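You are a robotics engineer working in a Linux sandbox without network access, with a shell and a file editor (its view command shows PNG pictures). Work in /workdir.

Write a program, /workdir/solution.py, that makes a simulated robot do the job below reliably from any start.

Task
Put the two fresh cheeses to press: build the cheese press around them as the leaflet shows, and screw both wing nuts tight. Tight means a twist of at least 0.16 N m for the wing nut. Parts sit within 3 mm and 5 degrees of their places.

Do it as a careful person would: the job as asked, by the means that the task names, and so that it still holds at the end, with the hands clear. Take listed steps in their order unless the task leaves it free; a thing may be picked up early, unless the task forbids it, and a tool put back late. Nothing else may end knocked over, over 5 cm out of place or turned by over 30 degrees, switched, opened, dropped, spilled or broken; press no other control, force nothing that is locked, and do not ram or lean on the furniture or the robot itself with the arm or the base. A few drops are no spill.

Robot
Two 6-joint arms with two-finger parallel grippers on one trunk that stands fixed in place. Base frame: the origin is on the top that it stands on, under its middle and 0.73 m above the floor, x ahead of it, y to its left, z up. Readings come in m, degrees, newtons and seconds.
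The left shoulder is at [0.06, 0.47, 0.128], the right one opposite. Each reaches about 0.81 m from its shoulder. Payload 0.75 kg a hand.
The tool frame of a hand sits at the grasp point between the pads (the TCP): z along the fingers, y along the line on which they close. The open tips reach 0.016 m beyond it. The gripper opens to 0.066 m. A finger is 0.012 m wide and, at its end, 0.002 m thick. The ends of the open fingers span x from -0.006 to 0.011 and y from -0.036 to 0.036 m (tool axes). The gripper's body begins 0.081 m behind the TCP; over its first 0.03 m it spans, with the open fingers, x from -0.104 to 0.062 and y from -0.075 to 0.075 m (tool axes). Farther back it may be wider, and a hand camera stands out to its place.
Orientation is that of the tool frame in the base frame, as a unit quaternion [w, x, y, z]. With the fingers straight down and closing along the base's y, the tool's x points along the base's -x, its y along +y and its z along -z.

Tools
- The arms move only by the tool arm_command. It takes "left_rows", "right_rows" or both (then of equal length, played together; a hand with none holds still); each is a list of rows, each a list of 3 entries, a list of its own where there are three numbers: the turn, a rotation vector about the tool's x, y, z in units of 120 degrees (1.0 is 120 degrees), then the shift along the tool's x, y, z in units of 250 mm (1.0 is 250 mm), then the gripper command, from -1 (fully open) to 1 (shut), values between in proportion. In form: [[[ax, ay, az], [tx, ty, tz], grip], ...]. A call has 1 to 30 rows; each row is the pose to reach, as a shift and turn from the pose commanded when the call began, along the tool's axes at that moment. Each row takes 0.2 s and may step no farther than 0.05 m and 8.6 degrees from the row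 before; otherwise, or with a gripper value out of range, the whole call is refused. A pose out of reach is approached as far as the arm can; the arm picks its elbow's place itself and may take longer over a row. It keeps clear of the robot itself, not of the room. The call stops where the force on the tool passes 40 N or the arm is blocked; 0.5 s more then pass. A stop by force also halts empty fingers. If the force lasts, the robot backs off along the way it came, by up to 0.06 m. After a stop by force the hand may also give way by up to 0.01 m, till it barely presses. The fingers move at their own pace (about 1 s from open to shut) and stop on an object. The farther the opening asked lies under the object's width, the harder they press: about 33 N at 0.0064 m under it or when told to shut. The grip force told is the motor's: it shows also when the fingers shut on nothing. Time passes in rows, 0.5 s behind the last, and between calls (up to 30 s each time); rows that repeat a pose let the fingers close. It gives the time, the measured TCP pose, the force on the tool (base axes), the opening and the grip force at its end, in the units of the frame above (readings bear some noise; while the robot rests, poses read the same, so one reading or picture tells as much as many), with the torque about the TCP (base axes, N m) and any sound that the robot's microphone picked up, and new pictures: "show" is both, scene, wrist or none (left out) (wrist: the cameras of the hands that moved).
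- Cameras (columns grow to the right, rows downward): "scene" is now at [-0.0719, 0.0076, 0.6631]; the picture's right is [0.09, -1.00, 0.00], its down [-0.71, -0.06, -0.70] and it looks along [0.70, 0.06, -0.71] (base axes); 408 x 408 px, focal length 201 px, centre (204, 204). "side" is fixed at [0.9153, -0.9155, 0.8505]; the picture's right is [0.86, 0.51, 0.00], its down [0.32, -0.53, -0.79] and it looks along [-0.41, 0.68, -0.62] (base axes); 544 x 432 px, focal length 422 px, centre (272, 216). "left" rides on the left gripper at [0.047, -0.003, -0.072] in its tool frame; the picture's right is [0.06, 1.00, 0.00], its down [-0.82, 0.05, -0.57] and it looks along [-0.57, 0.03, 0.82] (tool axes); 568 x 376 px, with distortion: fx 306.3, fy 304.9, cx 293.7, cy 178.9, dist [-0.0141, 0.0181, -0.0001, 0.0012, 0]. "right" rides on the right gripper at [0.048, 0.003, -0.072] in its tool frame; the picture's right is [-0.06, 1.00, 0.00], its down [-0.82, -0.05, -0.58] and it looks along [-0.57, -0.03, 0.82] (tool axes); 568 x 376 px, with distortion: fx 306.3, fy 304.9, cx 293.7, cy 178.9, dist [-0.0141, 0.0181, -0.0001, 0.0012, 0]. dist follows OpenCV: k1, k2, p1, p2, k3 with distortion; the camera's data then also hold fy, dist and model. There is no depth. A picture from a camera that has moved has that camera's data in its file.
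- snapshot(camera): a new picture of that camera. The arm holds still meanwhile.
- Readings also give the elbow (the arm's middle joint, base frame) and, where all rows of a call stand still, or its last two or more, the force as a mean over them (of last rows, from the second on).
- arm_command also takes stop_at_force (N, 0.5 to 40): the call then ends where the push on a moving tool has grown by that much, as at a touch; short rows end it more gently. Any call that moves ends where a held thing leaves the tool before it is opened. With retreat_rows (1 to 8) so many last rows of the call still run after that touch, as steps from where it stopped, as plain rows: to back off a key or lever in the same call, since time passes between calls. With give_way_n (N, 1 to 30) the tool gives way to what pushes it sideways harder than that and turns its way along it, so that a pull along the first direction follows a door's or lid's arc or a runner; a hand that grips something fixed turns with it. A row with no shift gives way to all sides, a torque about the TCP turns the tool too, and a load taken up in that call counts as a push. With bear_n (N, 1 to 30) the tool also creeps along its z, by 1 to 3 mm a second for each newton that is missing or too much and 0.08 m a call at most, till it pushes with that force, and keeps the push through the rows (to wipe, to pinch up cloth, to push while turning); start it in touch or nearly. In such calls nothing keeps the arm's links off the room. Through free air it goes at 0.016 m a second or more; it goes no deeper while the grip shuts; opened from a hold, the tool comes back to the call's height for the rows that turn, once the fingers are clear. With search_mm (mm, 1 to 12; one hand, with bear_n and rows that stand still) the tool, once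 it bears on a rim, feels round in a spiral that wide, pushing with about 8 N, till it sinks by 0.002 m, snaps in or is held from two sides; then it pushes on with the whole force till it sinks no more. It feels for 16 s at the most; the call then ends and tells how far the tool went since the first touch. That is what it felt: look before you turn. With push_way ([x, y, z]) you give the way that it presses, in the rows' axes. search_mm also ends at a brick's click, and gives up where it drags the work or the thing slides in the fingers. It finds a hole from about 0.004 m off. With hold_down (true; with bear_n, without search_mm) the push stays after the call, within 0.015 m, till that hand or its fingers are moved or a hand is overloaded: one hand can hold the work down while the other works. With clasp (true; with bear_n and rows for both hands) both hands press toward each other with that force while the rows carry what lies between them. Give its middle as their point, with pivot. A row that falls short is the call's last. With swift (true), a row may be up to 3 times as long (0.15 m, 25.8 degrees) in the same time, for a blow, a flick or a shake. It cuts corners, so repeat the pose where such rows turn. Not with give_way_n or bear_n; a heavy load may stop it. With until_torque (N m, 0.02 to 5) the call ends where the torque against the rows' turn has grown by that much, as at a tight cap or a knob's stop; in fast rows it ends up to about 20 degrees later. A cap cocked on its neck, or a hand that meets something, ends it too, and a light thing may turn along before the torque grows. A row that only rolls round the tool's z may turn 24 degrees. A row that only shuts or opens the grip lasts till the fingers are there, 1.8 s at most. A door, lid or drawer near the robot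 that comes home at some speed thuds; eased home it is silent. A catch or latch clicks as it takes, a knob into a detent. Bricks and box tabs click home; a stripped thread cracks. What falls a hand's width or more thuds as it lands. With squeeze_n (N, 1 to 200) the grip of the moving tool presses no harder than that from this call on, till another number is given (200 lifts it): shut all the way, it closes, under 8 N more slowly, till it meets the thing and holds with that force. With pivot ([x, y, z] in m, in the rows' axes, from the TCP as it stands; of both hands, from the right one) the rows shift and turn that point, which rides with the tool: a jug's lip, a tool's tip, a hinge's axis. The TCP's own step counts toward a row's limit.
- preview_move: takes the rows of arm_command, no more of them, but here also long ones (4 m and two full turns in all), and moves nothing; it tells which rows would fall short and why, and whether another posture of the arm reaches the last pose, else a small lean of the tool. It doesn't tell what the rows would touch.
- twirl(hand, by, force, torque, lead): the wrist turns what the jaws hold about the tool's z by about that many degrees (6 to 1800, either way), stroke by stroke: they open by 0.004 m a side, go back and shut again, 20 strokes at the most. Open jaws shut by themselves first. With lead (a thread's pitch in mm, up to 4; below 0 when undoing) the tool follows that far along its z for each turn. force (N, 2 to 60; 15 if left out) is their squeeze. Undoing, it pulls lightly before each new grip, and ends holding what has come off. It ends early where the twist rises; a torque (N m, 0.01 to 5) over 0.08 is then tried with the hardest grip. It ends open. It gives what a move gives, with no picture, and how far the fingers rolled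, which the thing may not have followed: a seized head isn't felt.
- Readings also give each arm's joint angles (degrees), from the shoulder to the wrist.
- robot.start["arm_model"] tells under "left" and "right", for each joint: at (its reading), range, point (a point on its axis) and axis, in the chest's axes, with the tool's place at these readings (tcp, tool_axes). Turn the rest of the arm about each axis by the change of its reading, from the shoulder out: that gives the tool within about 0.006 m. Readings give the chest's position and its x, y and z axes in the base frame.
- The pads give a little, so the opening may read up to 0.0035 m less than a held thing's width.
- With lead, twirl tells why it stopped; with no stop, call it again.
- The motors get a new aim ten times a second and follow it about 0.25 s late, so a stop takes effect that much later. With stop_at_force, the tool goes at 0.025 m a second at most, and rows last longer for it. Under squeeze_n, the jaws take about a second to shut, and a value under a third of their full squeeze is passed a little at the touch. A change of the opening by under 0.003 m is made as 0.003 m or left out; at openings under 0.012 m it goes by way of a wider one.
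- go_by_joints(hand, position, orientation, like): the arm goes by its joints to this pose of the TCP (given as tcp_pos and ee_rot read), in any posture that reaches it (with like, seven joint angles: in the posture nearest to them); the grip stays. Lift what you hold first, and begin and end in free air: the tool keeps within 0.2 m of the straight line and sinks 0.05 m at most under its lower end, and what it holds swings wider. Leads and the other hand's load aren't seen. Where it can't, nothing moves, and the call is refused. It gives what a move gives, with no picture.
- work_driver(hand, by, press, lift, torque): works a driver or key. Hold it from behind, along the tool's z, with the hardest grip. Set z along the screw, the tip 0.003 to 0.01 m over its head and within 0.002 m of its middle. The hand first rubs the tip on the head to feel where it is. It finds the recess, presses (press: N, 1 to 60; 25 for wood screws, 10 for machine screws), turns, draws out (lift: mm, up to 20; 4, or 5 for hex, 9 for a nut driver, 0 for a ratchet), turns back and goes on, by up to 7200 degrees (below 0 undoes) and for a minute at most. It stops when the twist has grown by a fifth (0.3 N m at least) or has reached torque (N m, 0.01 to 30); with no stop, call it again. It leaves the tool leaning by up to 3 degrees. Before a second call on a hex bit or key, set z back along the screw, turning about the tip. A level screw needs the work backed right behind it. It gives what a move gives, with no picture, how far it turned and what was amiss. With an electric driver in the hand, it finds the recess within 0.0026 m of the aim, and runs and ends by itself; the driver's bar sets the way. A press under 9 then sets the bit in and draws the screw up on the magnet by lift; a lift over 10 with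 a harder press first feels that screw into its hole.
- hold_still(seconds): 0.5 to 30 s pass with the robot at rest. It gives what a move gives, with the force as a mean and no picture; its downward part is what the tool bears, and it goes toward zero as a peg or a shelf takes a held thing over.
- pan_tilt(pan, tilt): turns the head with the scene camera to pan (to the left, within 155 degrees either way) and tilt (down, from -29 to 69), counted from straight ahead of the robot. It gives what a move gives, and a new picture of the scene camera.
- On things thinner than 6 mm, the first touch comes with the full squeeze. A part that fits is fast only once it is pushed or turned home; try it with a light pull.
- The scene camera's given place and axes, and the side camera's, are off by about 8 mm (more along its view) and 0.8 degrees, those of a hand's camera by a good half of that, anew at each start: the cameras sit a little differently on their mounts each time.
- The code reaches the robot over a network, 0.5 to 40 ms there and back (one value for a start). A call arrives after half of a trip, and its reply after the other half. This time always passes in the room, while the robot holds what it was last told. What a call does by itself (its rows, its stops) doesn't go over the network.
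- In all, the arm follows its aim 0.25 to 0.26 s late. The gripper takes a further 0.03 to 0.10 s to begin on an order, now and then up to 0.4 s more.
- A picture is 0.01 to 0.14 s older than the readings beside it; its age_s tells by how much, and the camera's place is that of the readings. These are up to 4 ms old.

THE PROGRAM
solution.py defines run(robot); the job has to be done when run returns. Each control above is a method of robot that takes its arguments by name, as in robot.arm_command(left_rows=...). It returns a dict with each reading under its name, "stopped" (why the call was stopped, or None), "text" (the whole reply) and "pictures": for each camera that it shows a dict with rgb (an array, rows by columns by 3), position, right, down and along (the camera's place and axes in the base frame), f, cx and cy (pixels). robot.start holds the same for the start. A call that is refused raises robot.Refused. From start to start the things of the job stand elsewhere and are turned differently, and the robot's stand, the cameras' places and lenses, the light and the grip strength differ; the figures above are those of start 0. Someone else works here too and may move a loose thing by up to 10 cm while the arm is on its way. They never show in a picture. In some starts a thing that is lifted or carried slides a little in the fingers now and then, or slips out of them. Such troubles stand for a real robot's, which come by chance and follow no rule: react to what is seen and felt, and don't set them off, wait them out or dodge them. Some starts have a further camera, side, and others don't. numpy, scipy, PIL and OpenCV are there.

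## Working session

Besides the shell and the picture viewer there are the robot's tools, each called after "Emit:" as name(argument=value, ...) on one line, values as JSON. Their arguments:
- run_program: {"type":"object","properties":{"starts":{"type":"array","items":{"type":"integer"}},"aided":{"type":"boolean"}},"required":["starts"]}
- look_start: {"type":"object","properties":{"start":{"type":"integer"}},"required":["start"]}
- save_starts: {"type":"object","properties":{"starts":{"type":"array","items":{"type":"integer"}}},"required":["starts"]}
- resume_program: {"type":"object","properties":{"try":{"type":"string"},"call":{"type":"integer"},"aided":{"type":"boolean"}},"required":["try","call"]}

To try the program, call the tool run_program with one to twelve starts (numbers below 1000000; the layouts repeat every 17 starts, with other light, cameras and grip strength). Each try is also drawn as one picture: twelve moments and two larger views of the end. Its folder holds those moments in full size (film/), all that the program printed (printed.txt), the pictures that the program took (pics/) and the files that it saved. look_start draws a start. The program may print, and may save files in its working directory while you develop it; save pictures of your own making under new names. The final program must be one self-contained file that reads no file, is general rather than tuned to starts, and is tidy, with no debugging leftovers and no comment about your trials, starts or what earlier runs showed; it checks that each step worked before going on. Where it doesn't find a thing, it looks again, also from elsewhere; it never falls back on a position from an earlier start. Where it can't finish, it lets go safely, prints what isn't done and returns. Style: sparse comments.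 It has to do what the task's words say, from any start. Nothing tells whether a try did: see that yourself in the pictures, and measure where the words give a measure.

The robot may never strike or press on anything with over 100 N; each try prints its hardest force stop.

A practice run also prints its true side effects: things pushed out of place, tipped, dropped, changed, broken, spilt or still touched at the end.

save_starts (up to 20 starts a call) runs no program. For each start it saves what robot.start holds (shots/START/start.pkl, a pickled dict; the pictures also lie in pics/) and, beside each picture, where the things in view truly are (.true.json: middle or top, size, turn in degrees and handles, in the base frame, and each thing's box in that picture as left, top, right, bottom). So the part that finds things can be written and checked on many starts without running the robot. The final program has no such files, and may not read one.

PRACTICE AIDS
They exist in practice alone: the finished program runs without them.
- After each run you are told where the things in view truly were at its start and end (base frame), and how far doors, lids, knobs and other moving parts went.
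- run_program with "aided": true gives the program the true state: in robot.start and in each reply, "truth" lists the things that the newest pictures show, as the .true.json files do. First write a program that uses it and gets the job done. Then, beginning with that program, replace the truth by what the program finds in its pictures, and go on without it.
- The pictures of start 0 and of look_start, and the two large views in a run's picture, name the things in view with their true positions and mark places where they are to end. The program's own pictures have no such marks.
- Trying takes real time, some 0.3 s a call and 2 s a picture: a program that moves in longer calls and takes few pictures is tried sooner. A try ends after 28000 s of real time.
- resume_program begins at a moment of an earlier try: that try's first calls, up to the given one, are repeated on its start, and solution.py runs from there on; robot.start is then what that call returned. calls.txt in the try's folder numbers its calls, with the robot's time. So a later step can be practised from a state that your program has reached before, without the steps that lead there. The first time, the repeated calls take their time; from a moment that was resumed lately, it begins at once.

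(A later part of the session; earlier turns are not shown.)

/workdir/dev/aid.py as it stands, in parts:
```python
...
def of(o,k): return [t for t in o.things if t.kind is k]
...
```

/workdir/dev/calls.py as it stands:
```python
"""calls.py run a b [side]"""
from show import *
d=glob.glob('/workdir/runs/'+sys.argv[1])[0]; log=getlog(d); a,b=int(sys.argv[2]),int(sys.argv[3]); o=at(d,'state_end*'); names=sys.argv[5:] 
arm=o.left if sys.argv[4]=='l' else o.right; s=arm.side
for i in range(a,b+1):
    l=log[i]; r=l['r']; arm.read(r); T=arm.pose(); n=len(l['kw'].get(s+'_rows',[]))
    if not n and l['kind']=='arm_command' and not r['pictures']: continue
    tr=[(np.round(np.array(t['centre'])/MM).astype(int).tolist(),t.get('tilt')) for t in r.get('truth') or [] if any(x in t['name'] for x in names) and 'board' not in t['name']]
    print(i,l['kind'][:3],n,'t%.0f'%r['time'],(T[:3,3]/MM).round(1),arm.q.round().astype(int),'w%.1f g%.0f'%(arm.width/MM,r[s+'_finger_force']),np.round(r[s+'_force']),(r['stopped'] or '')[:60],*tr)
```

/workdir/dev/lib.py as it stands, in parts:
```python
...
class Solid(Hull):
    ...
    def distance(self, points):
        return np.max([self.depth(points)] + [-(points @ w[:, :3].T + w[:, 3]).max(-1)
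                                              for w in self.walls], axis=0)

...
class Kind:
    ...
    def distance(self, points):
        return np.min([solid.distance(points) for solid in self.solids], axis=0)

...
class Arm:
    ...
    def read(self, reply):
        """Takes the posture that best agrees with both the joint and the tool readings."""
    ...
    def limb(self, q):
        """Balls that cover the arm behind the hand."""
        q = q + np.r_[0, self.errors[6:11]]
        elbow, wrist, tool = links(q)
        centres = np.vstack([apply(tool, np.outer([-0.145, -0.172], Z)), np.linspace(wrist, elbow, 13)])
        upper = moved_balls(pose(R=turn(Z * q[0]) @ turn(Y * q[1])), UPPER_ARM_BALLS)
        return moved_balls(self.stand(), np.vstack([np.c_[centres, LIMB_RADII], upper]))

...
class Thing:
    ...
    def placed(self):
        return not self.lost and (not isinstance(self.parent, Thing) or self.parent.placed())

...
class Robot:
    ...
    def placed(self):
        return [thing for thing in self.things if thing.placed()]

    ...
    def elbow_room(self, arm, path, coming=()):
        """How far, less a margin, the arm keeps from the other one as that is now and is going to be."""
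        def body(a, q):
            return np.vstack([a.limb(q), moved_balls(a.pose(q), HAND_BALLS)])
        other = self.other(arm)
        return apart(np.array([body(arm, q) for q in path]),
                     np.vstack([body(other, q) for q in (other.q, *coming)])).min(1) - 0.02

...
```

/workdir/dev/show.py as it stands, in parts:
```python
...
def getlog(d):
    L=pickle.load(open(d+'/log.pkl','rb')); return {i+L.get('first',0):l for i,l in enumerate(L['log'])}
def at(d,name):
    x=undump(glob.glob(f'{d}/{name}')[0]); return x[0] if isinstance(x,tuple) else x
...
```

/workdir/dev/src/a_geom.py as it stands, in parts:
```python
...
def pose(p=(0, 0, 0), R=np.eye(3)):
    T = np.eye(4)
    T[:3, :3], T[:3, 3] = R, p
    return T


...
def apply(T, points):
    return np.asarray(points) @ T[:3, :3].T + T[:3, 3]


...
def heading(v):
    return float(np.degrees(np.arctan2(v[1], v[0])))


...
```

Emit:
run_program(starts=[145,136,137,138,139,140,142,144], aided=true)

```text
start 145: the program ran to its end; ended at 1732 s after 754 calls; force stops 0; side effects: none; picture: runs/048_start145/film.png
truly, at the start (base frame, m): cheese press base middle [0.467, 0.076, 0.08], turned 79.0 degrees; whey pan middle [0.434, -0.349, 0.019], turned -90.0 degrees; press bar middle [0.53, -0.174, 0.019], turned -177.0 degrees; cheese hoop middle [0.54, 0.493, 0.03], turned -67.0 degrees; fresh cheese middle [0.499, 0.276, 0.025], turned -114.0 degrees; cheese follower middle [0.418, 0.346, 0.028], turned 31.0 degrees; press spring middle [0.64, -0.38, 0.015], turned -15.0 degrees; spring collar middle [0.655, -0.289, 0.015], turned 93.0 degrees; cheese hoop middle [0.654, 0.431, 0.034], turned 52.0 degrees; fresh cheese middle [0.669, 0.328, 0.025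], turned 79.0 degrees; cheese follower middle [0.423, 0.453, 0.028], turned 136.0 degrees; press spring middle [0.596, -0.306, 0.025], turned -166.0 degrees; spring collar middle [0.517, -0.371, 0.015], turned -91.0 degrees; wing nut middle [0.613, -0.221, 0.018], turned 8.0 degrees; wing nut middle [0.459, -0.123, 0.008], turned -120.0 degrees; leaflet middle [0.243, -0.079, 0.133], turned 93.0 degrees
truly, at the end (base frame, m): cheese press base middle [0.426, 0.009, 0.08], turned 89.0 degrees; whey pan middle [0.426, 0.009, 0.027], turned -91.0 degrees; press bar middle [0.426, 0.009, 0.101], turned -91.0 degrees; cheese hoop middle [0.427, 0.049, 0.046], turned -146.0 degrees; fresh cheese middle [0.427, -0.031, 0.041], turned -109.0 degrees; cheese follower middle [0.426, -0.03, 0.074], turned -136.0 degrees; press spring middle [0.423, -0.093, 0.125], turned -36.0 degrees; spring collar middle [0.428, 0.111, 0.145], turned 162.0 degrees; cheese hoop middle [0.426, -0.03, 0.046], turned -40.0 degrees; fresh cheese middle [0.426, 0.049, 0.041], turned 45.0 degrees; cheese follower middle [0.428, 0.049, 0.074], turned -176.0 degrees; press spring middle [0.43, 0.11, 0.125], turned -92.0 degrees; spring collar middle [0.423, -0.093, 0.145], turned 24.0 degrees; wing nut middle [0.428, 0.111, 0.162], turned -66.0 degrees; wing nut middle [0.423, -0.093, 0.162], turned 57.0 degrees; cheese hoop board middle [0.524, 0.354, 0.005], turned 90.0 degrees

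start 136: the program ran to its end; ended at 1920 s after 871 calls; force stops 0; side effects: none; picture: runs/048_start136/film.png
truly, at the start (base frame, m): cheese press base middle [0.473, 0.076, 0.08], turned 9.0 degrees; whey pan middle [0.465, -0.286, 0.019], turned 179.0 degrees; press bar middle [0.438, -0.101, 0.016], turned 163.0 degrees; cheese hoop middle [0.674, 0.23, 0.03], turned 153.0 degrees; fresh cheese middle [0.555, 0.247, 0.025], turned -55.0 degrees; cheese follower middle [0.453, 0.292, 0.028], turned 30.0 degrees; press spring middle [0.599, -0.348, 0.025], turned -118.0 degrees; spring collar middle [0.506, -0.368, 0.012], turned 7.0 degrees; cheese hoop middle [0.69, 0.403, 0.03], turned 1.0 degrees; fresh cheese middle [0.495, 0.443, 0.025], turned -135.0 degrees; cheese follower middle [0.385, 0.393, 0.028], turned -63.0 degrees; press spring middle [0.646, -0.379, 0.015], turned -113.0 degrees; spring collar middle [0.588, -0.284, 0.015], turned 89.0 degrees; wing nut middle [0.634, -0.264, 0.018], turned -90.0 degrees; wing nut middle [0.506, -0.205, 0.018], turned -13.0 degrees; leaflet middle [0.18, 0.088, 0.133], turned 91.0 degrees
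truly, at the end (base frame, m): cheese press base middle [0.377, 0.081, 0.08], turned 78.0 degrees; whey pan middle [0.378, 0.081, 0.027], turned -101.0 degrees; press bar middle [0.378, 0.081, 0.101], turned 78.0 degrees; cheese hoop middle [0.371, 0.042, 0.046], turned 15.0 degrees; fresh cheese middle [0.37, 0.041, 0.041], turned -149.0 degrees; cheese follower middle [0.371, 0.042, 0.074], turned 121.0 degrees; press spring middle [0.397, 0.179, 0.125], turned -151.0 degrees; spring collar middle [0.357, -0.019, 0.145], turned 138.0 degrees; cheese hoop middle [0.386, 0.12, 0.046], turned 22.0 degrees; fresh cheese middle [0.386, 0.119, 0.041], turned 67.0 degrees; cheese follower middle [0.387, 0.12, 0.074], turned -100.0 degrees; press spring middle [0.359, -0.019, 0.125], turned -59.0 degrees; spring collar middle [0.397, 0.18, 0.145], turned 78.0 degrees; wing nut middle [0.357, -0.019, 0.162], turned 87.0 degrees; wing nut middle [0.398, 0.181, 0.162], turned -170.0 degrees; cheese hoop board middle [0.516, 0.342, 0.005], turned 88.0 degrees

start 137: the program ran to its end; ended at 1677 s after 732 calls; force stops 0; side effects: none; picture: runs/048_start137/film.png
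truly, at the start (base frame, m): cheese press base middle [0.459, 0.063, 0.08], turned -169.0 degrees; whey pan middle [0.399, -0.274, 0.019], turned -89.0 degrees; press bar middle [0.47, -0.118, 0.015], turned -1.0 degrees; cheese hoop middle [0.619, 0.286, 0.034], turned 82.0 degrees; fresh cheese middle [0.524, 0.218, 0.022], turned -153.0 degrees; cheese follower middle [0.41, 0.353, 0.028], turned -148.0 degrees; press spring middle [0.487, -0.272, 0.025], turned -177.0 degrees; spring collar middle [0.629, -0.183, 0.015], turned -177.0 degrees; cheese hoop middle [0.633, 0.385, 0.034], turned 82.0 degrees; fresh cheese middle [0.536, 0.399, 0.025], turned 82.0 degrees; cheese follower middle [0.441, 0.444, 0.028], turned -56.0 degrees; press spring middle [0.612, -0.329, 0.025], turned -91.0 degrees; spring collar middle [0.537, -0.379, 0.011], turned 122.0 degrees; wing nut middle [0.541, -0.279, 0.018], turned -178.0 degrees; wing nut middle [0.529, -0.212, 0.018], turned -129.0 degrees; leaflet middle [0.189, 0.146, 0.133], turned 85.0 degrees
truly, at the end (base frame, m): cheese press base middle [0.363, 0.048, 0.08], turned -93.0 degrees; whey pan middle [0.363, 0.047, 0.027], turned 86.0 degrees; press bar middle [0.363, 0.049, 0.101], turned -93.0 degrees; cheese hoop middle [0.36, 0.008, 0.046], turned 43.0 degrees; fresh cheese middle [0.361, 0.008, 0.041], turned -174.0 degrees; cheese follower middle [0.36, 0.008, 0.074], turned -69.0 degrees; press spring middle [0.37, 0.148, 0.125], turned -61.0 degrees; spring collar middle [0.37, 0.149, 0.145], turned -123.0 degrees; cheese hoop middle [0.365, 0.087, 0.046], turned 81.0 degrees; fresh cheese middle [0.366, 0.086, 0.041], turned 74.0 degrees; cheese follower middle [0.365, 0.088, 0.074], turned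 22.0 degrees; press spring middle [0.358, -0.052, 0.125], turned -64.0 degrees; spring collar middle [0.357, -0.053, 0.145], turned -142.0 degrees; wing nut middle [0.357, -0.054, 0.162], turned -126.0 degrees; wing nut middle [0.37, 0.15, 0.162], turned -84.0 degrees; cheese hoop board middle [0.529, 0.35, 0.005], turned 82.0 degrees

start 138: the program ran to its end; ended at 1583 s after 691 calls; force stops 0; side effects: none; picture: runs/048_start138/film.png
truly, at the start (base frame, m): cheese press base middle [0.438, -0.075, 0.08], turned 152.0 degrees; whey pan middle [0.381, -0.461, 0.019], turned 37.0 degrees; press bar middle [0.468, -0.271, 0.019], turned -173.0 degrees; cheese hoop middle [0.636, 0.146, 0.03], turned -47.0 degrees; fresh cheese middle [0.458, 0.164, 0.025], turned -54.0 degrees; cheese follower middle [0.404, 0.264, 0.028], turned 169.0 degrees; press spring middle [0.591, -0.482, 0.01], turned -175.0 degrees; spring collar middle [0.569, -0.377, 0.015], turned 95.0 degrees; cheese hoop middle [0.602, 0.257, 0.034], turned -129.0 degrees; fresh cheese middle [0.483, 0.289, 0.025], turned 161.0 degrees; cheese follower middle [0.426, 0.368, 0.028], turned 107.0 degrees; press spring middle [0.522, -0.431, 0.025], turned 95.0 degrees; spring collar middle [0.517, -0.382, 0.015], turned 95.0 degrees; wing nut middle [0.565, -0.325, 0.021], turned 95.0 degrees; wing nut middle [0.377, -0.333, 0.018], turned -47.0 degrees; leaflet middle [0.169, -0.1, 0.133], turned 92.0 degrees
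truly, at the end (base frame, m): cheese press base middle [0.359, -0.018, 0.08], turned 89.0 degrees; whey pan middle [0.359, -0.018, 0.027], turned -92.0 degrees; press bar middle [0.36, -0.018, 0.101], turned -91.0 degrees; cheese hoop middle [0.359, -0.058, 0.046], turned -163.0 degrees; fresh cheese middle [0.359, -0.056, 0.041], turned 20.0 degrees; cheese follower middle [0.359, -0.058, 0.074], turned 83.0 degrees; press spring middle [0.356, -0.121, 0.125], turned -150.0 degrees; spring collar middle [0.357, -0.119, 0.145], turned 44.0 degrees; cheese hoop middle [0.361, 0.021, 0.046], turned -66.0 degrees; fresh cheese middle [0.361, 0.022, 0.041], turned -169.0 degrees; cheese follower middle [0.362, 0.021, 0.074], turned 118.0 degrees; press spring middle [0.362, 0.084, 0.125], turned -135.0 degrees; spring collar middle [0.362, 0.084, 0.145], turned -145.0 degrees; wing nut middle [0.356, -0.12, 0.162], turned 140.0 degrees; wing nut middle [0.361, 0.084, 0.162], turned 125.0 degrees; press bar board middle [0.446, -0.348, 0.009], turned 95.0 degrees

start 139: the program ran to its end; ended at 1535 s after 691 calls; force stops 0; side effects: none; picture: runs/048_start139/film.png
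truly, at the start (base frame, m): cheese press base middle [0.469, 0.005, 0.08], turned 172.0 degrees; whey pan middle [0.387, -0.333, 0.019], turned 144.0 degrees; press bar middle [0.562, -0.15, 0.019], turned -2.0 degrees; cheese hoop middle [0.623, 0.3, 0.034], turned 90.0 degrees; fresh cheese middle [0.598, 0.177, 0.015], turned -7.0 degrees; cheese follower middle [0.448, 0.249, 0.028], turned -34.0 degrees; press spring middle [0.518, -0.383, 0.015], turned 43.0 degrees; spring collar middle [0.592, -0.361, 0.015], turned -179.0 degrees; cheese hoop middle [0.358, 0.462, 0.029], turned -168.0 degrees; fresh cheese middle [0.617, 0.411, 0.025], turned 16.0 degrees; cheese follower middle [0.401, 0.368, 0.028], turned -175.0 degrees; press spring middle [0.567, -0.317, 0.025], turned -125.0 degrees; spring collar middle [0.635, -0.353, 0.015], turned 89.0 degrees; wing nut middle [0.648, -0.236, 0.021], turned 91.0 degrees; wing nut middle [0.516, -0.219, 0.018], turned 2.0 degrees; leaflet middle [0.201, 0.048, 0.133], turned 93.0 degrees
truly, at the end (base frame, m): cheese press base middle [0.393, 0.025, 0.08], turned 86.0 degrees; whey pan middle [0.393, 0.025, 0.027], turned 86.0 degrees; press bar middle [0.393, 0.025, 0.101], turned 86.0 degrees; cheese hoop middle [0.391, -0.015, 0.046], turned 100.0 degrees; fresh cheese middle [0.391, -0.016, 0.041], turned -76.0 degrees; cheese follower middle [0.391, -0.015, 0.074], turned -117.0 degrees; press spring middle [0.388, -0.077, 0.125], turned -43.0 degrees; spring collar middle [0.399, 0.127, 0.145], turned -152.0 degrees; cheese hoop middle [0.396, 0.064, 0.046], turned 60.0 degrees; fresh cheese middle [0.397, 0.064, 0.041], turned 14.0 degrees; cheese follower middle [0.395, 0.064, 0.074], turned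 -121.0 degrees; press spring middle [0.398, 0.126, 0.125], turned -5.0 degrees; spring collar middle [0.387, -0.077, 0.145], turned 57.0 degrees; wing nut middle [0.387, -0.077, 0.162], turned 95.0 degrees; wing nut middle [0.4, 0.127, 0.162], turned 134.0 degrees; cheese hoop board middle [0.525, 0.35, 0.005], turned 90.0 degrees

start 140: the program ran to its end; ended at 1543 s after 677 calls; force stops 0; side effects: none; picture: runs/048_start140/film.png
truly, at the start (base frame, m): cheese press base middle [0.431, -0.056, 0.08], turned 114.0 degrees; whey pan middle [0.451, -0.408, 0.019], turned -173.0 degrees; press bar middle [0.49, -0.277, 0.019], turned -173.0 degrees; cheese hoop middle [0.641, 0.121, 0.032], turned -159.0 degrees; fresh cheese middle [0.548, 0.187, 0.025], turned -144.0 degrees; cheese follower middle [0.427, 0.2, 0.028], turned 90.0 degrees; press spring middle [0.63, -0.431, 0.025], turned 97.0 degrees; spring collar middle [0.624, -0.381, 0.015], turned 97.0 degrees; cheese hoop middle [0.68, 0.357, 0.03], turned 114.0 degrees; fresh cheese middle [0.533, 0.365, 0.025], turned -134.0 degrees; cheese follower middle [0.474, 0.276, 0.028], turned 154.0 degrees; press spring middle [0.53, -0.496, 0.009], turned 10.0 degrees; spring collar middle [0.573, -0.387, 0.015], turned 97.0 degrees; wing nut middle [0.592, -0.482, 0.008], turned 58.0 degrees; wing nut middle [0.566, -0.336, 0.021], turned 97.0 degrees; leaflet middle [0.183, 0.002, 0.133], turned 97.0 degrees
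truly, at the end (base frame, m): cheese press base middle [0.39, -0.016, 0.08], turned 86.0 degrees; whey pan middle [0.391, -0.017, 0.027], turned 86.0 degrees; press bar middle [0.39, -0.015, 0.101], turned -94.0 degrees; cheese hoop middle [0.388, -0.057, 0.046], turned 168.0 degrees; fresh cheese middle [0.39, -0.059, 0.041], turned 166.0 degrees; cheese follower middle [0.388, -0.058, 0.074], turned -178.0 degrees; press spring middle [0.398, 0.085, 0.125], turned 87.0 degrees; spring collar middle [0.383, -0.117, 0.145], turned 113.0 degrees; cheese hoop middle [0.393, 0.022, 0.046], turned 123.0 degrees; fresh cheese middle [0.391, 0.023, 0.041], turned -171.0 degrees; cheese follower middle [0.394, 0.022, 0.074], turned 5.0 degrees; press spring middle [0.384, -0.118, 0.125], turned 131.0 degrees; spring collar middle [0.398, 0.086, 0.145], turned 58.0 degrees; wing nut middle [0.383, -0.118, 0.162], turned 154.0 degrees; wing nut middle [0.397, 0.086, 0.162], turned 138.0 degrees; press bar board middle [0.5, -0.356, 0.009], turned 97.0 degrees

start 142: the program ran to its end; ended at 1860 s after 809 calls; force stops 0; side effects: none; picture: runs/048_start142/film.png
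truly, at the start (base frame, m): cheese press base middle [0.451, 0.059, 0.08], turned 99.0 degrees; whey pan middle [0.45, -0.35, 0.019], turned 53.0 degrees; press bar middle [0.525, -0.17, 0.019], turned -180.0 degrees; cheese hoop middle [0.681, 0.281, 0.034], turned -40.0 degrees; fresh cheese middle [0.517, 0.265, 0.025], turned -107.0 degrees; cheese follower middle [0.419, 0.286, 0.028], turned -156.0 degrees; press spring middle [0.584, -0.383, 0.015], turned -51.0 degrees; spring collar middle [0.667, -0.305, 0.015], turned 170.0 degrees; cheese hoop middle [0.516, 0.468, 0.034], turned 132.0 degrees; fresh cheese middle [0.462, 0.382, 0.025], turned -86.0 degrees; cheese follower middle [0.373, 0.407, 0.025], turned -104.0 degrees; press spring middle [0.657, -0.348, 0.025], turned -36.0 degrees; spring collar middle [0.569, -0.279, 0.015], turned -21.0 degrees; wing nut middle [0.645, -0.238, 0.021], turned 90.0 degrees; wing nut middle [0.473, -0.112, 0.008], turned -145.0 degrees; leaflet middle [0.203, -0.022, 0.133], turned 91.0 degrees
truly, at the end (base frame, m): cheese press base middle [0.389, 0.027, 0.08], turned 92.0 degrees; whey pan middle [0.39, 0.027, 0.027], turned 92.0 degrees; press bar middle [0.39, 0.027, 0.101], turned -88.0 degrees; cheese hoop middle [0.392, -0.012, 0.046], turned -112.0 degrees; fresh cheese middle [0.394, -0.011, 0.041], turned -89.0 degrees; cheese follower middle [0.393, -0.012, 0.074], turned 29.0 degrees; press spring middle [0.395, -0.074, 0.125], turned -34.0 degrees; spring collar middle [0.394, -0.075, 0.145], turned -164.0 degrees; cheese hoop middle [0.389, 0.067, 0.046], turned -77.0 degrees; fresh cheese middle [0.39, 0.068, 0.041], turned 146.0 degrees; cheese follower middle [0.389, 0.067, 0.074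], turned -62.0 degrees; press spring middle [0.387, 0.129, 0.125], turned 62.0 degrees; spring collar middle [0.385, 0.129, 0.145], turned 62.0 degrees; wing nut middle [0.385, 0.129, 0.162], turned 175.0 degrees; wing nut middle [0.393, -0.075, 0.162], turned 148.0 degrees; cheese hoop board middle [0.535, 0.355, 0.005], turned 90.0 degrees

start 144: the program ran to its end; ended at 1579 s after 696 calls; force stops 0; side effects: none; picture: runs/048_start144/film.png
truly, at the start (base frame, m): cheese press base middle [0.453, 0.059, 0.08], turned 118.0 degrees; whey pan middle [0.47, -0.295, 0.019], turned -180.0 degrees; press bar middle [0.48, -0.158, 0.019], turned -4.0 degrees; cheese hoop middle [0.619, 0.276, 0.034], turned 125.0 degrees; fresh cheese middle [0.478, 0.331, 0.025], turned 74.0 degrees; cheese follower middle [0.483, 0.253, 0.028], turned 88.0 degrees; press spring middle [0.631, -0.384, 0.015], turned -94.0 degrees; spring collar middle [0.468, -0.369, 0.015], turned 55.0 degrees; cheese hoop middle [0.67, 0.41, 0.031], turned -91.0 degrees; fresh cheese middle [0.525, 0.42, 0.025], turned -172.0 degrees; cheese follower middle [0.423, 0.467, 0.028], turned -72.0 degrees; press spring middle [0.637, -0.205, 0.025], turned 166.0 degrees; spring collar middle [0.623, -0.289, 0.015], turned -171.0 degrees; wing nut middle [0.536, -0.384, 0.008], turned -71.0 degrees; wing nut middle [0.488, -0.214, 0.018], turned 16.0 degrees; leaflet middle [0.207, -0.081, 0.133], turned 87.0 degrees
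truly, at the end (base frame, m): cheese press base middle [0.406, 0.022, 0.08], turned 87.0 degrees; whey pan middle [0.407, 0.022, 0.027], turned -93.0 degrees; press bar middle [0.407, 0.022, 0.101], turned -93.0 degrees; cheese hoop middle [0.406, -0.017, 0.046], turned 132.0 degrees; fresh cheese middle [0.406, -0.016, 0.041], turned 146.0 degrees; cheese follower middle [0.406, -0.017, 0.074], turned 15.0 degrees; press spring middle [0.402, -0.079, 0.125], turned 5.0 degrees; spring collar middle [0.402, -0.079, 0.145], turned 67.0 degrees; cheese hoop middle [0.409, 0.062, 0.046], turned -61.0 degrees; fresh cheese middle [0.409, 0.061, 0.041], turned -152.0 degrees; cheese follower middle [0.41, 0.062, 0.074], turned -92.0 degrees; press spring middle [0.41, 0.124, 0.125], turned 153.0 degrees; spring collar middle [0.411, 0.123, 0.145], turned 176.0 degrees; wing nut middle [0.401, -0.08, 0.162], turned -23.0 degrees; wing nut middle [0.411, 0.124, 0.162], turned 154.0 degrees; cheese hoop board middle [0.503, 0.355, 0.005], turned 88.0 degrees
```

```bash
cd /workdir/dev; export OMP_NUM_THREADS=1 OPENBLAS_NUM_THREADS=1; python lg.py 048 | sed 's/; the commanded pose[^]]*\]/]/g; s/\[! [^]]*\] //g'
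```

```text
048_start136 0base@2 352s; 0base@20 base [ 1.1 -1.9  0.2 -0.1 -0.1  0.6] 71s; 1pan@39 d2.08r . c72/72,1.9,-0.3 81s; 2hoop@71 d2.94l . c80/80,0.9,0.1 62s; 3hoop@96 d2.88l . c79/78,0.4,0.3 63s; 4chee@119 d0.61l . c39/51,1.5,1.4 64s; 5chee@142 d0.26l . c38/47,3.9,9.8 [RECOVER the cheese is not in its seat]; 5chee@171 ~chee d2.47l a56 ~chee [RECOVER the cheese has moved]; 5chee@183 i50 d4.01l ~chee ~chee [RECOVER a cheese is not where it should be] [in seat? 0.9 0.34] c52/52,3.3,-0.0; 6foll@205 d0.53l . c62/70,1.4,-0.1 60s; 7foll@229 d0.13l . c58/62,0.4,-0.0 57s; 8bar@252 d16.01r S4.32r sd99 49s; 8bar@272 d2.98r miss1.7/2.6 miss6.5/2.7 miss4.7/2.4 miss2.1/3.3 . miss0.6/2.4 miss1.0/2.7 miss0.8/2.6 miss0.7/2.7 . c85/85,1.2,-0.3 327s; 9spri@391 d8.44r S2.56r ~spri ~spri sd69 51s; 9spri@410 d0.59l . c72/75,1.0,-0.0 72s; 10spri@436 d1.37r . c73/76,1.8,-0.3 58s; 11coll@458 d13.27r S3.24r sd87 44s; 11coll@476 d0.76l . c53/58,0.6,-0.3 60s; 12coll@502 d1.14r . c75/76,1.1,-0.3 68s; 13nut@529 ~wing i54 d6.04r a54 a38 [RECOVER a wing nut is not where it should be] ?wing0.82 V0.89/0.82; 13nut@547 d6.4r a57 ~wing . c62/62,0.3,0.2 75s; 13nut@570|||||||||||| z161.8 t28.] 395s; 14nut@697 ~wing i57 d5.45r a52 ~wing . c62/62,0.8,0.1 81s; 14nut@726||||||||||||| z161.6 t26.] 419s [The press is built and both wing nuts are tight.] 

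048_start137 0base@2 317s; 0base@20 ~pres base [-0.7 -1.1  0.2 -0.1 -0.1  1.3] 74s; 1pan@38 d1.26r . c61/61,0.9,0.1 71s; 2hoop@65 d1.5l . c76/76,0.4,-0.1 59s; 3hoop@88 d1.27l . c80/80,0.6,0.1 65s; 4chee@111 d2.53l . c44/66,3.3,1.7 65s; 5chee@134 ~chee d0.4l . c55/66,4.1,-1.7 61s; 6foll@159 d1.19l . c57/58,0.9,-0.0 63s; 7foll@183 d0.42l . c57/56,1.2,-0.3 69s; 8bar@209 dinfF S5.41r sd99 48s; 8bar@224 d2.08r ~bar . . c85/85,0.9,-0.6 76s; 9spri@253 d3.37r ~spri . c66/72,1.6,-1.6 81s; 10spri@279 d0.52r ~spri . c72/80,1.0,-2.5 69s; 11coll@303 ~coll d4.02r [RECOVER the collar cannot be put in as it is held] sd87; 11coll@326 d0.54l . c72/76,1.0,-0.4 73s; 12coll@356 d1.4r . c74/75,0.1,-0.0 61s; 13nut@381 ~wing d10.51r S7.01r a45 a49 ~wing sd62 51s; 13nut@398 d0.19l . c60/60,0.2,-0.1 75s; 13nut@422||||||||||||| z161.3 t26.] 317s; 14nut@544 ~wing d14.23r S8.1r a56 a57 ~wing sd80 50s; 14nut@561 d1.01r . c63/65,0.3,-0.0 70s; 14nut@587||||||||||||| z160.9 t26.] 409s [The press is built and both wing nuts are tight.] 

048_start138 0base@2 320s; 0base@20 base [ 0.4  1.3  0.3  0.  -0.1 -0. ] 73s; 1pan@39 d0.71r miss1.4/0.1 . c68/68,0.8,0.0 79s; 2hoop@71 d4.51l . c82/82,0.7,0.0 64s; 3hoop@98 d1.35l ~hoop . c80/80,0.8,0.1 67s; 4chee@121 ~chee d1.14l rejchee . c55/60,3.3,-0.1 70s; 5chee@149 ~chee d0.58l rejchee . c56/57,1.9,0.2 55s; 6foll@172 d0.95l . c64/65,0.9,0.0 61s; 7foll@196 d0.44l . c68/70,0.9,-0.0 61s; 8bar@220 d0.8r . miss1.0/2.7 miss0.6/2.8 miss0.9/3.0 miss1.1/3.1 . c84/85,1.3,-0.1 229s; 9spri@298 d1.69r . c65/74,0.7,-1.4 75s; 10spri@324 ~spri d3.57r ~spri [RECOVER the spring has moved]; 10spri@335 ~spri i55 d5.98r ~spri [RECOVER the spring has moved]; 10spri@343 ~spri i49 dinfF [RECOVER a spring lies where no hand can get at it] ?spri0.78 V0.86/0.79; 10spri@356 ~spri d4.68r . c55/75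,1.0,-1.1 58s; 11coll@376 d2.13r . c75/75,0.4,0.1 73s; 12coll@403 d0.57r ~coll . c80/82,1.2,-0.1 86s; 13nut@431 ~wing i54 d10.86r a56 a56 ~wing . c64/65,0.1,0.3 75s; 13nut@458|||||||||||| z162.2 t31.] 254s; 14nut@555 d0.17r . c70/70,0.6,0.0 76s; 14nut@580||||||||||||| z162.0 t28.] 333s [The press is built and both wing nuts are tight.] 

048_start139 0base@2 340s; 0base@20 base [ 2.7 -1.4  0.4 -0.  -0.1 -1.8] 73s; 1pan@41 d1.14r ~whey . c63/65,0.4,-0.2 69s; 2hoop@65 d0.77l . c74/74,0.8,0.3 63s; 3hoop@90 d0.67l . c76/76,0.4,0.0 63s; 4chee@113 d1.49l . c72/55,1.1,-0.1 66s; 5chee@139 d0.84l . c50/52,2.7,-0.0 59s; 6foll@164 d1.18l . c67/68,0.9,0.2 59s; 7foll@190 d0.34l . c62/62,0.6,0.2 58s; 8bar@214 d1.98r . . c82/82,0.9,0.1 104s; 9spri@247 d2.87r . c67/71,2.2,0.1 78s; 10spri@276 ~spri d0.83r . c65/70,2.0,-0.0 67s; 11coll@302 d3.15r . c77/76,0.6,-0.4 81s; 12coll@331 d1.04r miss1.2/2.2 miss1.7/1.5 . c69/72,0.9,-0.1 124s; 13nut@373 ~wing d7.6r a53 ~wing [RECOVER stopped in row 5 (right hand): the held thing left the tool] [in seat? 0.6 0.51] c62/64,0.6,-0.2; 13nut@405|||||||||||| z161.6 t26.] 324s; 14nut@530 d1.04r . c65/65,0.5,0.0 72s; 14nut@557|||||||||||| z161.2 t28.] 405s [The press is built and both wing nuts are tight.] 

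048_start140 0base@2 342s; 0base@20 base [-0.4  1.4  0.1 -0.1 -0.1 -1.2] 64s; 1pan@40 d0.83r . c65/65,0.5,0.0 62s; 2hoop@65 d2.62l . c77/77,1.4,0.0 61s; 3hoop@89 d4.0l . c81/81,0.9,0.4 73s; 4chee@119 d1.36l . c75/64,1.7,-0.1 66s; 5chee@146 d1.41l . c52/50,0.1,0.0 69s; 6foll@172 d1.09l ~foll . c57/56,0.4,0.0 65s; 7foll@195 d1.05l . c72/75,0.7,-0.4 68s; 8bar@220 d1.04r rejbar miss6.1/2.9 . . c87/87,1.5,-0.2 124s; 9spri@261 d1.91r . c65/71,0.4,-1.5 78s; 10spri@286 d2.45r a57 . c62/72,0.8,-1.8 72s; 11coll@308 d2.35r ~coll . c79/79,1.1,-0.0 80s; 12coll@334 d0.87r . c70/73,1.0,-0.1 63s; 13nut@359 d3.51r . c72/72,0.7,0.1 69s; 13nut@384|||||||||||| z161.5 t31.] 366s; 14nut@523 dinfF S8.02r sd69 63s; 14nut@543 d5.2r a57 . c70/71,0.3,0.3 71s; 14nut@565||||||||||||| z161.7 t25.] 334s [The press is built and both wing nuts are tight.] 

048_start142 0base@2 367s; 0base@20 i45 dinfF S3.33r ~wing sd52 71s; 0base@37 base [-0.   2.   0.2 -0.  -0.1 -0.8] 48s; 1pan@57 d1.19r miss1.7/2.4 . c62/62,1.3,0.1 76s; 2hoop@90 d2.25l . c69/69,0.7,0.2 57s; 3hoop@115 d0.74l . c75/75,0.8,0.3 64s; 4chee@139 ~chee d0.94l rejchee . c44/64,3.5,1.1 60s; 5chee@164 d0.51l . c58/58,1.9,0.3 71s; 6foll@191 d1.26l ~foll [RECOVER stopped in row 7 (left hand): the held thing left the tool] ?foll0.85 V0.92/0.87; 6foll@215 d1.24l . c58/59,1.2,0.2 53s; 7foll@237 d0.32l [RECOVER stopped in row 6 (left hand): the held thing left the tool] ?foll0.09 ?foll0.68 ?foll0.07 ?foll0.08 ?foll0.19 ?foll0.28 V0.84/0.7; 7foll@266 d0.33l . c62/68,2.5,-0.4 [RECOVER the follower is not in its seat]; 7foll@294 d1.64l ~foll h49 h48 h49 h46 . c45/46,1.4,0.2 58s; 8bar@315 d1.99r . . c84/84,0.8,-0.4 113s; 9spri@355 ~spri d3.13r . c55/66,0.5,-1.9 73s; 10spri@381 ~spri d1.06r rejspri . c69/79,1.7,-1.5 65s; 11coll@405 d3.37r [RECOVER the collar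 cannot be put in as it is held] sd95; 11coll@428 d0.97l . c74/77,0.3,-0.2 68s; 12coll@455 ~coll d1.8r . c61/68,1.2,0.4 60s; 13nut@480 d3.19r [! 497 None ['the right upper arm leant on something, up to 14 N']] [! 498 None ['the right upper arm leant on something, up to 11 N']] [! 499 None ['the right upper arm leant on something, up to 11 N']] [! 500 None ['the right upper arm leant on something, up to 15 N']] [! 501 None ['the right upper arm leant on something, up to 11 N']] [! 502 None ['the right upper arm leant on something, up to 13 N']] [! 503 None ['the right upper arm leant on something, up to 13 N']] [! 504 None ['the right upper arm leant on something, up to 12 N']] [! 505 None ['the right upper arm leant on something, up to 12 N']] [! 506 None ['the right upper arm leant on something, up to 17 N']] [! 507 None ['the right upper arm leant on something, up to 18 N']] [! 508 None ['the right upper arm leant on something, up to 15 N']] [! 509 None ['the right upper arm leant on something, up to 5 N']] miss3.4/1.2 [! 514 None ['the right upper arm leant on something, up to 5 N']] [! 515 None ['the right upper arm leant on something, up to 7 N']] [! 516 None ['the right upper arm leant on something, up to 5 N']] miss4.2/1.3 . c68/68,0.7,-0.1 169s; 13nut@534|||||||||||| z161.5 t25.] 360s; 14nut@646 i52 dinfF S7.81r ~wing sd74 50s; 14nut@667 d5.27r a54 . c71/72,1.2,0.2 76s; 14nut@694||||||||||||| z161.3 t26.] 341s [The press is built and both wing nuts are tight.] 

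048_start144 0base@2 345s; 0base@20 base [ 1.  -0.2  0.1 -0.  -0.1 -0.1] 67s; 1pan@41 d1.35r . c74/74,1.8,0.3 75s; 2hoop@69 d0.95l . c77/77,0.7,0.2 67s; 3hoop@96 d4.33l . c79/79,0.8,0.3 66s; 4chee@120 ~chee d1.45l . c50/58,3.6,-1.1 72s; 5chee@147 ~chee d0.57l ~chee . c49/59,3.0,1.4 60s; 6foll@171 d1.23l . c57/57,0.5,0.2 63s; 7foll@194 d0.42l . c65/64,0.8,0.1 65s; 8bar@218 d4.8r . miss0.7/2.7 miss0.8/3.1 miss0.8/2.9 miss1.1/3.2 . c86/86,0.9,-0.1 197s; 9spri@285 d5.5r ~spri . c63/78,1.8,-1.6 87s; 10spri@311 ~spri d1.05r ~spri ~spri . c68/79,1.0,-2.0 74s; 11coll@338 d6.37r . c76/77,0.6,-0.2 65s; 12coll@363 ~coll d0.99r . c77/82,1.3,0.1 65s; 13nut@391 ~wing i54 d5.26r ~wing . c67/68,0.6,0.4 79s; 13nut@416|||||||||||| z162.0 t28.] 306s; 14nut@538 d14.34r S9.41r ~wing ~wing sd76 61s; 14nut@558 d0.45r . c68/68,0.8,0.2 76s; 14nut@584||||||||||||| z162.0 t27.] 324s [The press is built and both wing nuts are tight.] 

048_start145 0base@2 356s; 0base@20 ~wing dinfF S4.62r ~wing ~wing sd70 76s; 0base@37 base [-0.2 -0.4  0.3 -0.1 -0.1  0.1] 52s; 1pan@60 i54 d1.3r miss3.5/0.6 miss1.8/0.4 miss4.0/2.0 . c61/62,1.2,0.1 121s; 2hoop@109 d2.07l . c70/70,0.1,0.5 66s; 3hoop@133 d1.23l . c74/74,0.6,0.4 62s; 4chee@156 d1.81l . c58/58,1.3,-0.4 76s; 5chee@183 d2.49l . c47/51,4.1,0.2 66s; 6foll@213 d1.43l . c58/58,0.6,0.2 60s; 7foll@238 i57 d1.08l ~foll . c64/72,0.9,-2.5 70s; 8bar@263 d3.46r . . c73/73,1.2,-0.5 109s; 9spri@299 ~spri d5.34r a57 . c58/68,1.2,-0.7 73s; 10spri@322 d1.06r . c67/51,1.0,-0.0 73s; 11coll@348 d10.36r S3.79r [RECOVER stopped in row 7 (right hand): the held thing left the tool] ?coll0.8 V1.05/0.92; 11coll@370 d10.35r S3.81r sd69 40s; 11coll@384 d1.68l . c60/61,0.9,-0.3 70s; 12coll@410 d0.94r [RECOVER stopped in row 7 (right hand): the held thing left the tool] ?coll0.09 ?coll0.47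 ?coll0.94 V0.99/0.85; 12coll@432 d0.9r . c66/68,1.0,-0.0 56s; 13nut@456 ~wing i44 d8.83r a57 a44 ~wing . c59/60,0.7,-0.1 80s; 13nut@486|||||||||||||| z161.7 t25.] 380s; 14nut@617 i57 d10.32r a54 a54 ~wing . c55/57,0.3,0.2 89s; 14nut@646|||||||||||| z161.7 t30.] 301s [The press is built and both wing nuts are tight.] 
```

```bash
cd /workdir/dev; export OMP_NUM_THREADS=1 OPENBLAS_NUM_THREADS=1; python calls.py 048*142 492 520 r leaflet | cut -c1-200; python - <<'F'
from show import *
d='../runs/048_start142'; log=getlog(d); o=at(d,'state_13_534*')
print(log[500]['r']['text'][:600])
for i in (496,497,500,506,510,515,520):
    for a in o.arms: a.read(log[i]['r'])
    a=o.right; L=a.limb(a.q); out=[]
    for t in o.placed():
        g=t.kind.distance(apply(inv(t.pose()),L[:,:3]))-L[:,3]
        if g.min()<.03: out.append((t.kind.name,round(g.min()*1000,1),int(g.argmin()),(L[g.argmin(),:3]*1000).round()))
    print(i,a.q.round(),o.left.q.round(),'arm-arm %.0f'%(1000*(o.elbow_room(a,[a.q])[0]+.02)),out)
t=of(o,LEAFLET)[0]; print(t.pose()[:3,3],heading(t.pose()[:3,0]))
F
```

```text
492 arm 3 t1292 [ 635.5 -240.    33.8] [  27   39   78  -33   30 -129] w40.0 g22 [-2. -1.  0.] 
493 arm 7 t1294 [ 637.2 -239.2   49.6] [  27   38   77  -31   32 -131] w40.0 g23 [ 2.  1. -1.] 
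494 arm 7 t1296 [ 638.3 -237.8   76.7] [  27   36   75  -28   35 -135] w40.0 g22 [ 0.  0. -1.] 
495 arm 24 t1301 [550.5 -34.6 135.1] [43 40 55 -6 49 19] w40.0 g22 [-3. -3. -0.] 
496 arm 23 t1306 [386.7 115.  201.7] [ 57  43  38  14  61 159] w40.0 g22 [-2. -4. -1.]  ([203, -22, 133], 0)
497 arm 6 t1309 [386.5 115.5 201.3] [ 58  47  29  12  68 161] w40.0 g22 [-2. -3. -0.]  ([203, -22, 133], 0)
498 arm 0 t1313 [386.7 115.5 201.6] [ 57  47  29  12  67 161] w40.0 g22 [-3. -3. -1.]  ([203, -22, 133], 0)
499 arm 1 t1313 [386.7 115.5 201.7] [ 57  47  29  12  68 161] w40.0 g22 [-1. -3. -1.]  ([203, -22, 133], 0)
500 arm 6 t1316 [388.7 114.8 194.4] [ 57  47  30  14  67 160] w40.0 g22 [-4. -6. -2.]  ([203, -22, 133], 0)
501 arm 5 t1318 [389.4 115.1 196.3] [ 57  47  29  14  67 160] w40.0 g23 [-4. -5. -2.]  ([203, -21, 133], 0)
502 arm 5 t1320 [390.2 115.7 189.2] [ 57  47  30  14  66 161] w40.0 g23 [0. 2. 1.]  ([203, -21, 133], 0)
503 arm 5 t1321 [390.9 115.9 190.7] [ 57  47  30  14  66 161] w40.0 g23 [0. 1. 0.]  ([203, -21, 133], 0)
504 arm 5 t1322 [390.1 115.7 192. ] [ 57  47  30  14  67 160] w40.0 g23 [-0. -1.  1.]  ([203, -21, 133], 0)
505 arm 5 t1324 [388.  115.3 185.5] [ 57  47  31  13  67 161] w40.0 g23 [-2. -4. -2.]  ([202, -21, 133], 0)
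506 arm 5 t1326 [388.6 117.4 197.9] [ 57  48  29  14  67 160] w40.0 g22 [-0.  0.  1.]  ([202, -21, 133], 0)
507 arm 5 t1327 [388.4 116.1 191.7] [ 57  48  30  14  67 161] w40.0 g22 [-3. -4. -2.]  ([202, -21, 133], 0)
508 arm 9 t1329 [390.9 117.7 185.5] [ 57  47  32  14  65 160] w40.0 g22 [2. 2. 5.]  ([202, -21, 133], 0)
509 arm 7 t1331 [391.1 118.2 185.3] [ 57  47  32  14  64 160] w40.0 g22 [1. 0. 8.]  ([202, -21, 133], 0)
510 arm 1 t1332 [391.  118.1 185.3] [ 57  47  32  14  64 160] w40.0 g22 [2. 1. 9.]  ([202, -21, 133], 0)
511 arm 5 t1335 [386.2 116.6 184.2] [ 57  46  34  15  64 159] w40.0 g22 [ 1.  4. -2.]  ([202, -21, 133], 0)
512 arm 1 t1336 [386.2 116.6 184.2] [ 57  46  34  15  64 159] w40.0 g22 [ 2.  2. -1.]  ([202, -21, 133], 0)
513 arm 5 t1338 [386.2 116.7 184.3] [ 57  47  32  15  66 158] w40.0 g22 [ 1.  1. -2.]  ([202, -21, 133], 0)
514 arm 5 t1340 [384.9 116.5 185. ] [ 57  47  31  15  66 158] w40.0 g22 [-2. -5. -7.]  ([202, -21, 133], 0)
515 arm 5 t1342 [388.5 117.5 195.4] [ 57  47  30  15  66 159] w40.0 g22 [-1. -1. -0.]  ([202, -21, 133], 0)
516 arm 5 t1343 [390.2 117.  187. ] [ 57  47  31  15  65 158] w40.0 g22 [2. 3. 4.]  ([201, -20, 133], 0)
517 arm 5 t1345 [385.5 117.5 187.9] [ 57  47  31  15  66 158] w40.0 g22 [-2. -4. -1.]  ([201, -20, 133], 0)
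518 arm 5 t1346 [388.5 115.9 188.7] [ 56  47  31  15  66 158] w40.0 g22 [-3. -3. -2.]  ([201, -20, 133], 0)
519 arm 6 t1348 [389.6 116.9 187. ] [ 56  46  34  15  64 158] w40.0 g22 [4. 6. 4.]  ([201, -20, 133], 0)
520 arm 7 t1350 [389.6 117.5 186.6] [ 57  46  34  15  63 158] w40.0 g22 [2. 3. 6.]  ([201, -20, 133], 0)
time: 1316.4
left_tcp_pos: [0.3695, 0.21, 0.2056]
left_ee_rot: [0.182, 0.65, 0.725, -0.136]
left_force: [-0.6, 0.1, -0.9]
left_moment: [0.0, -0.02, 0.02]
left_grip_width: 0.0659
left_finger_force: 0.2
left_joint angles: [30.6, -3.0, 0.0, 101.9, 21.5, 64.6, -59.7]
left_elbow: [0.0978, 0.4477, 0.431]
right_tcp_pos: [0.3901, 0.1132, 0.1988]
right_ee_rot: [-0.209, 0.747, 0.579, 0.252]
right_force: [-3.5, -5.8, -1.9]
right_moment: [0.02, -0.01, 0.03]
right_grip_width: 0.04
right_finger_force: 21.8
right_joint angles: [56.7, 47.3, 0.0, 29.7, 13.7, 67.2, 159.9]
right_elbow: [0.203, -0.2519, 0.288]
ri
496 [ 57.  43.  38.  14.  61. 159.] [ -0. -15. 100.  -0.  90.  -0.] arm-arm 273 [('leaflet', np.float64(9.6), 52, array([ 170., -244.,  305.]))]
497 [ 58.  47.  29.  12.  68. 161.] [ -0. -15. 100.  -0.  90.  -0.] arm-arm 268 [('leaflet', np.float64(2.5), 52, array([ 175., -233.,  286.]))]
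500 [ 57.  47.  30.  14.  67. 160.] [-31.  -3. 102. -21.  65.  60.] arm-arm 46 [('leaflet', np.float64(3.2), 46, array([ 152., -261.,  296.]))]
506 [ 57.  48.  29.  14.  67. 160.] [-31.  -3. 102. -21.  64.  60.] arm-arm 42 [('leaflet', np.float64(2.2), 46, array([ 152., -260.,  294.]))]
510 [ 57.  47.  32.  14.  64. 160.] [-31.  -3. 102. -21.  65.  60.] arm-arm 45 [('leaflet', np.float64(3.6), 46, array([ 152., -261.,  296.]))]
515 [ 57.  47.  30.  15.  66. 159.] [-31.  -3. 102. -21.  64.  60.] arm-arm 43 [('leaflet', np.float64(3.5), 46, array([ 153., -261.,  296.]))]
520 [ 57.  46.  34.  15.  63. 158.] [-31.  -3. 102. -21.  64.  60.] arm-arm 45 [('leaflet', np.float64(6.9), 52, array([ 177., -237.,  291.]))]
[ 0.2  -0.02  0.  ] 0.7484741138272832
```

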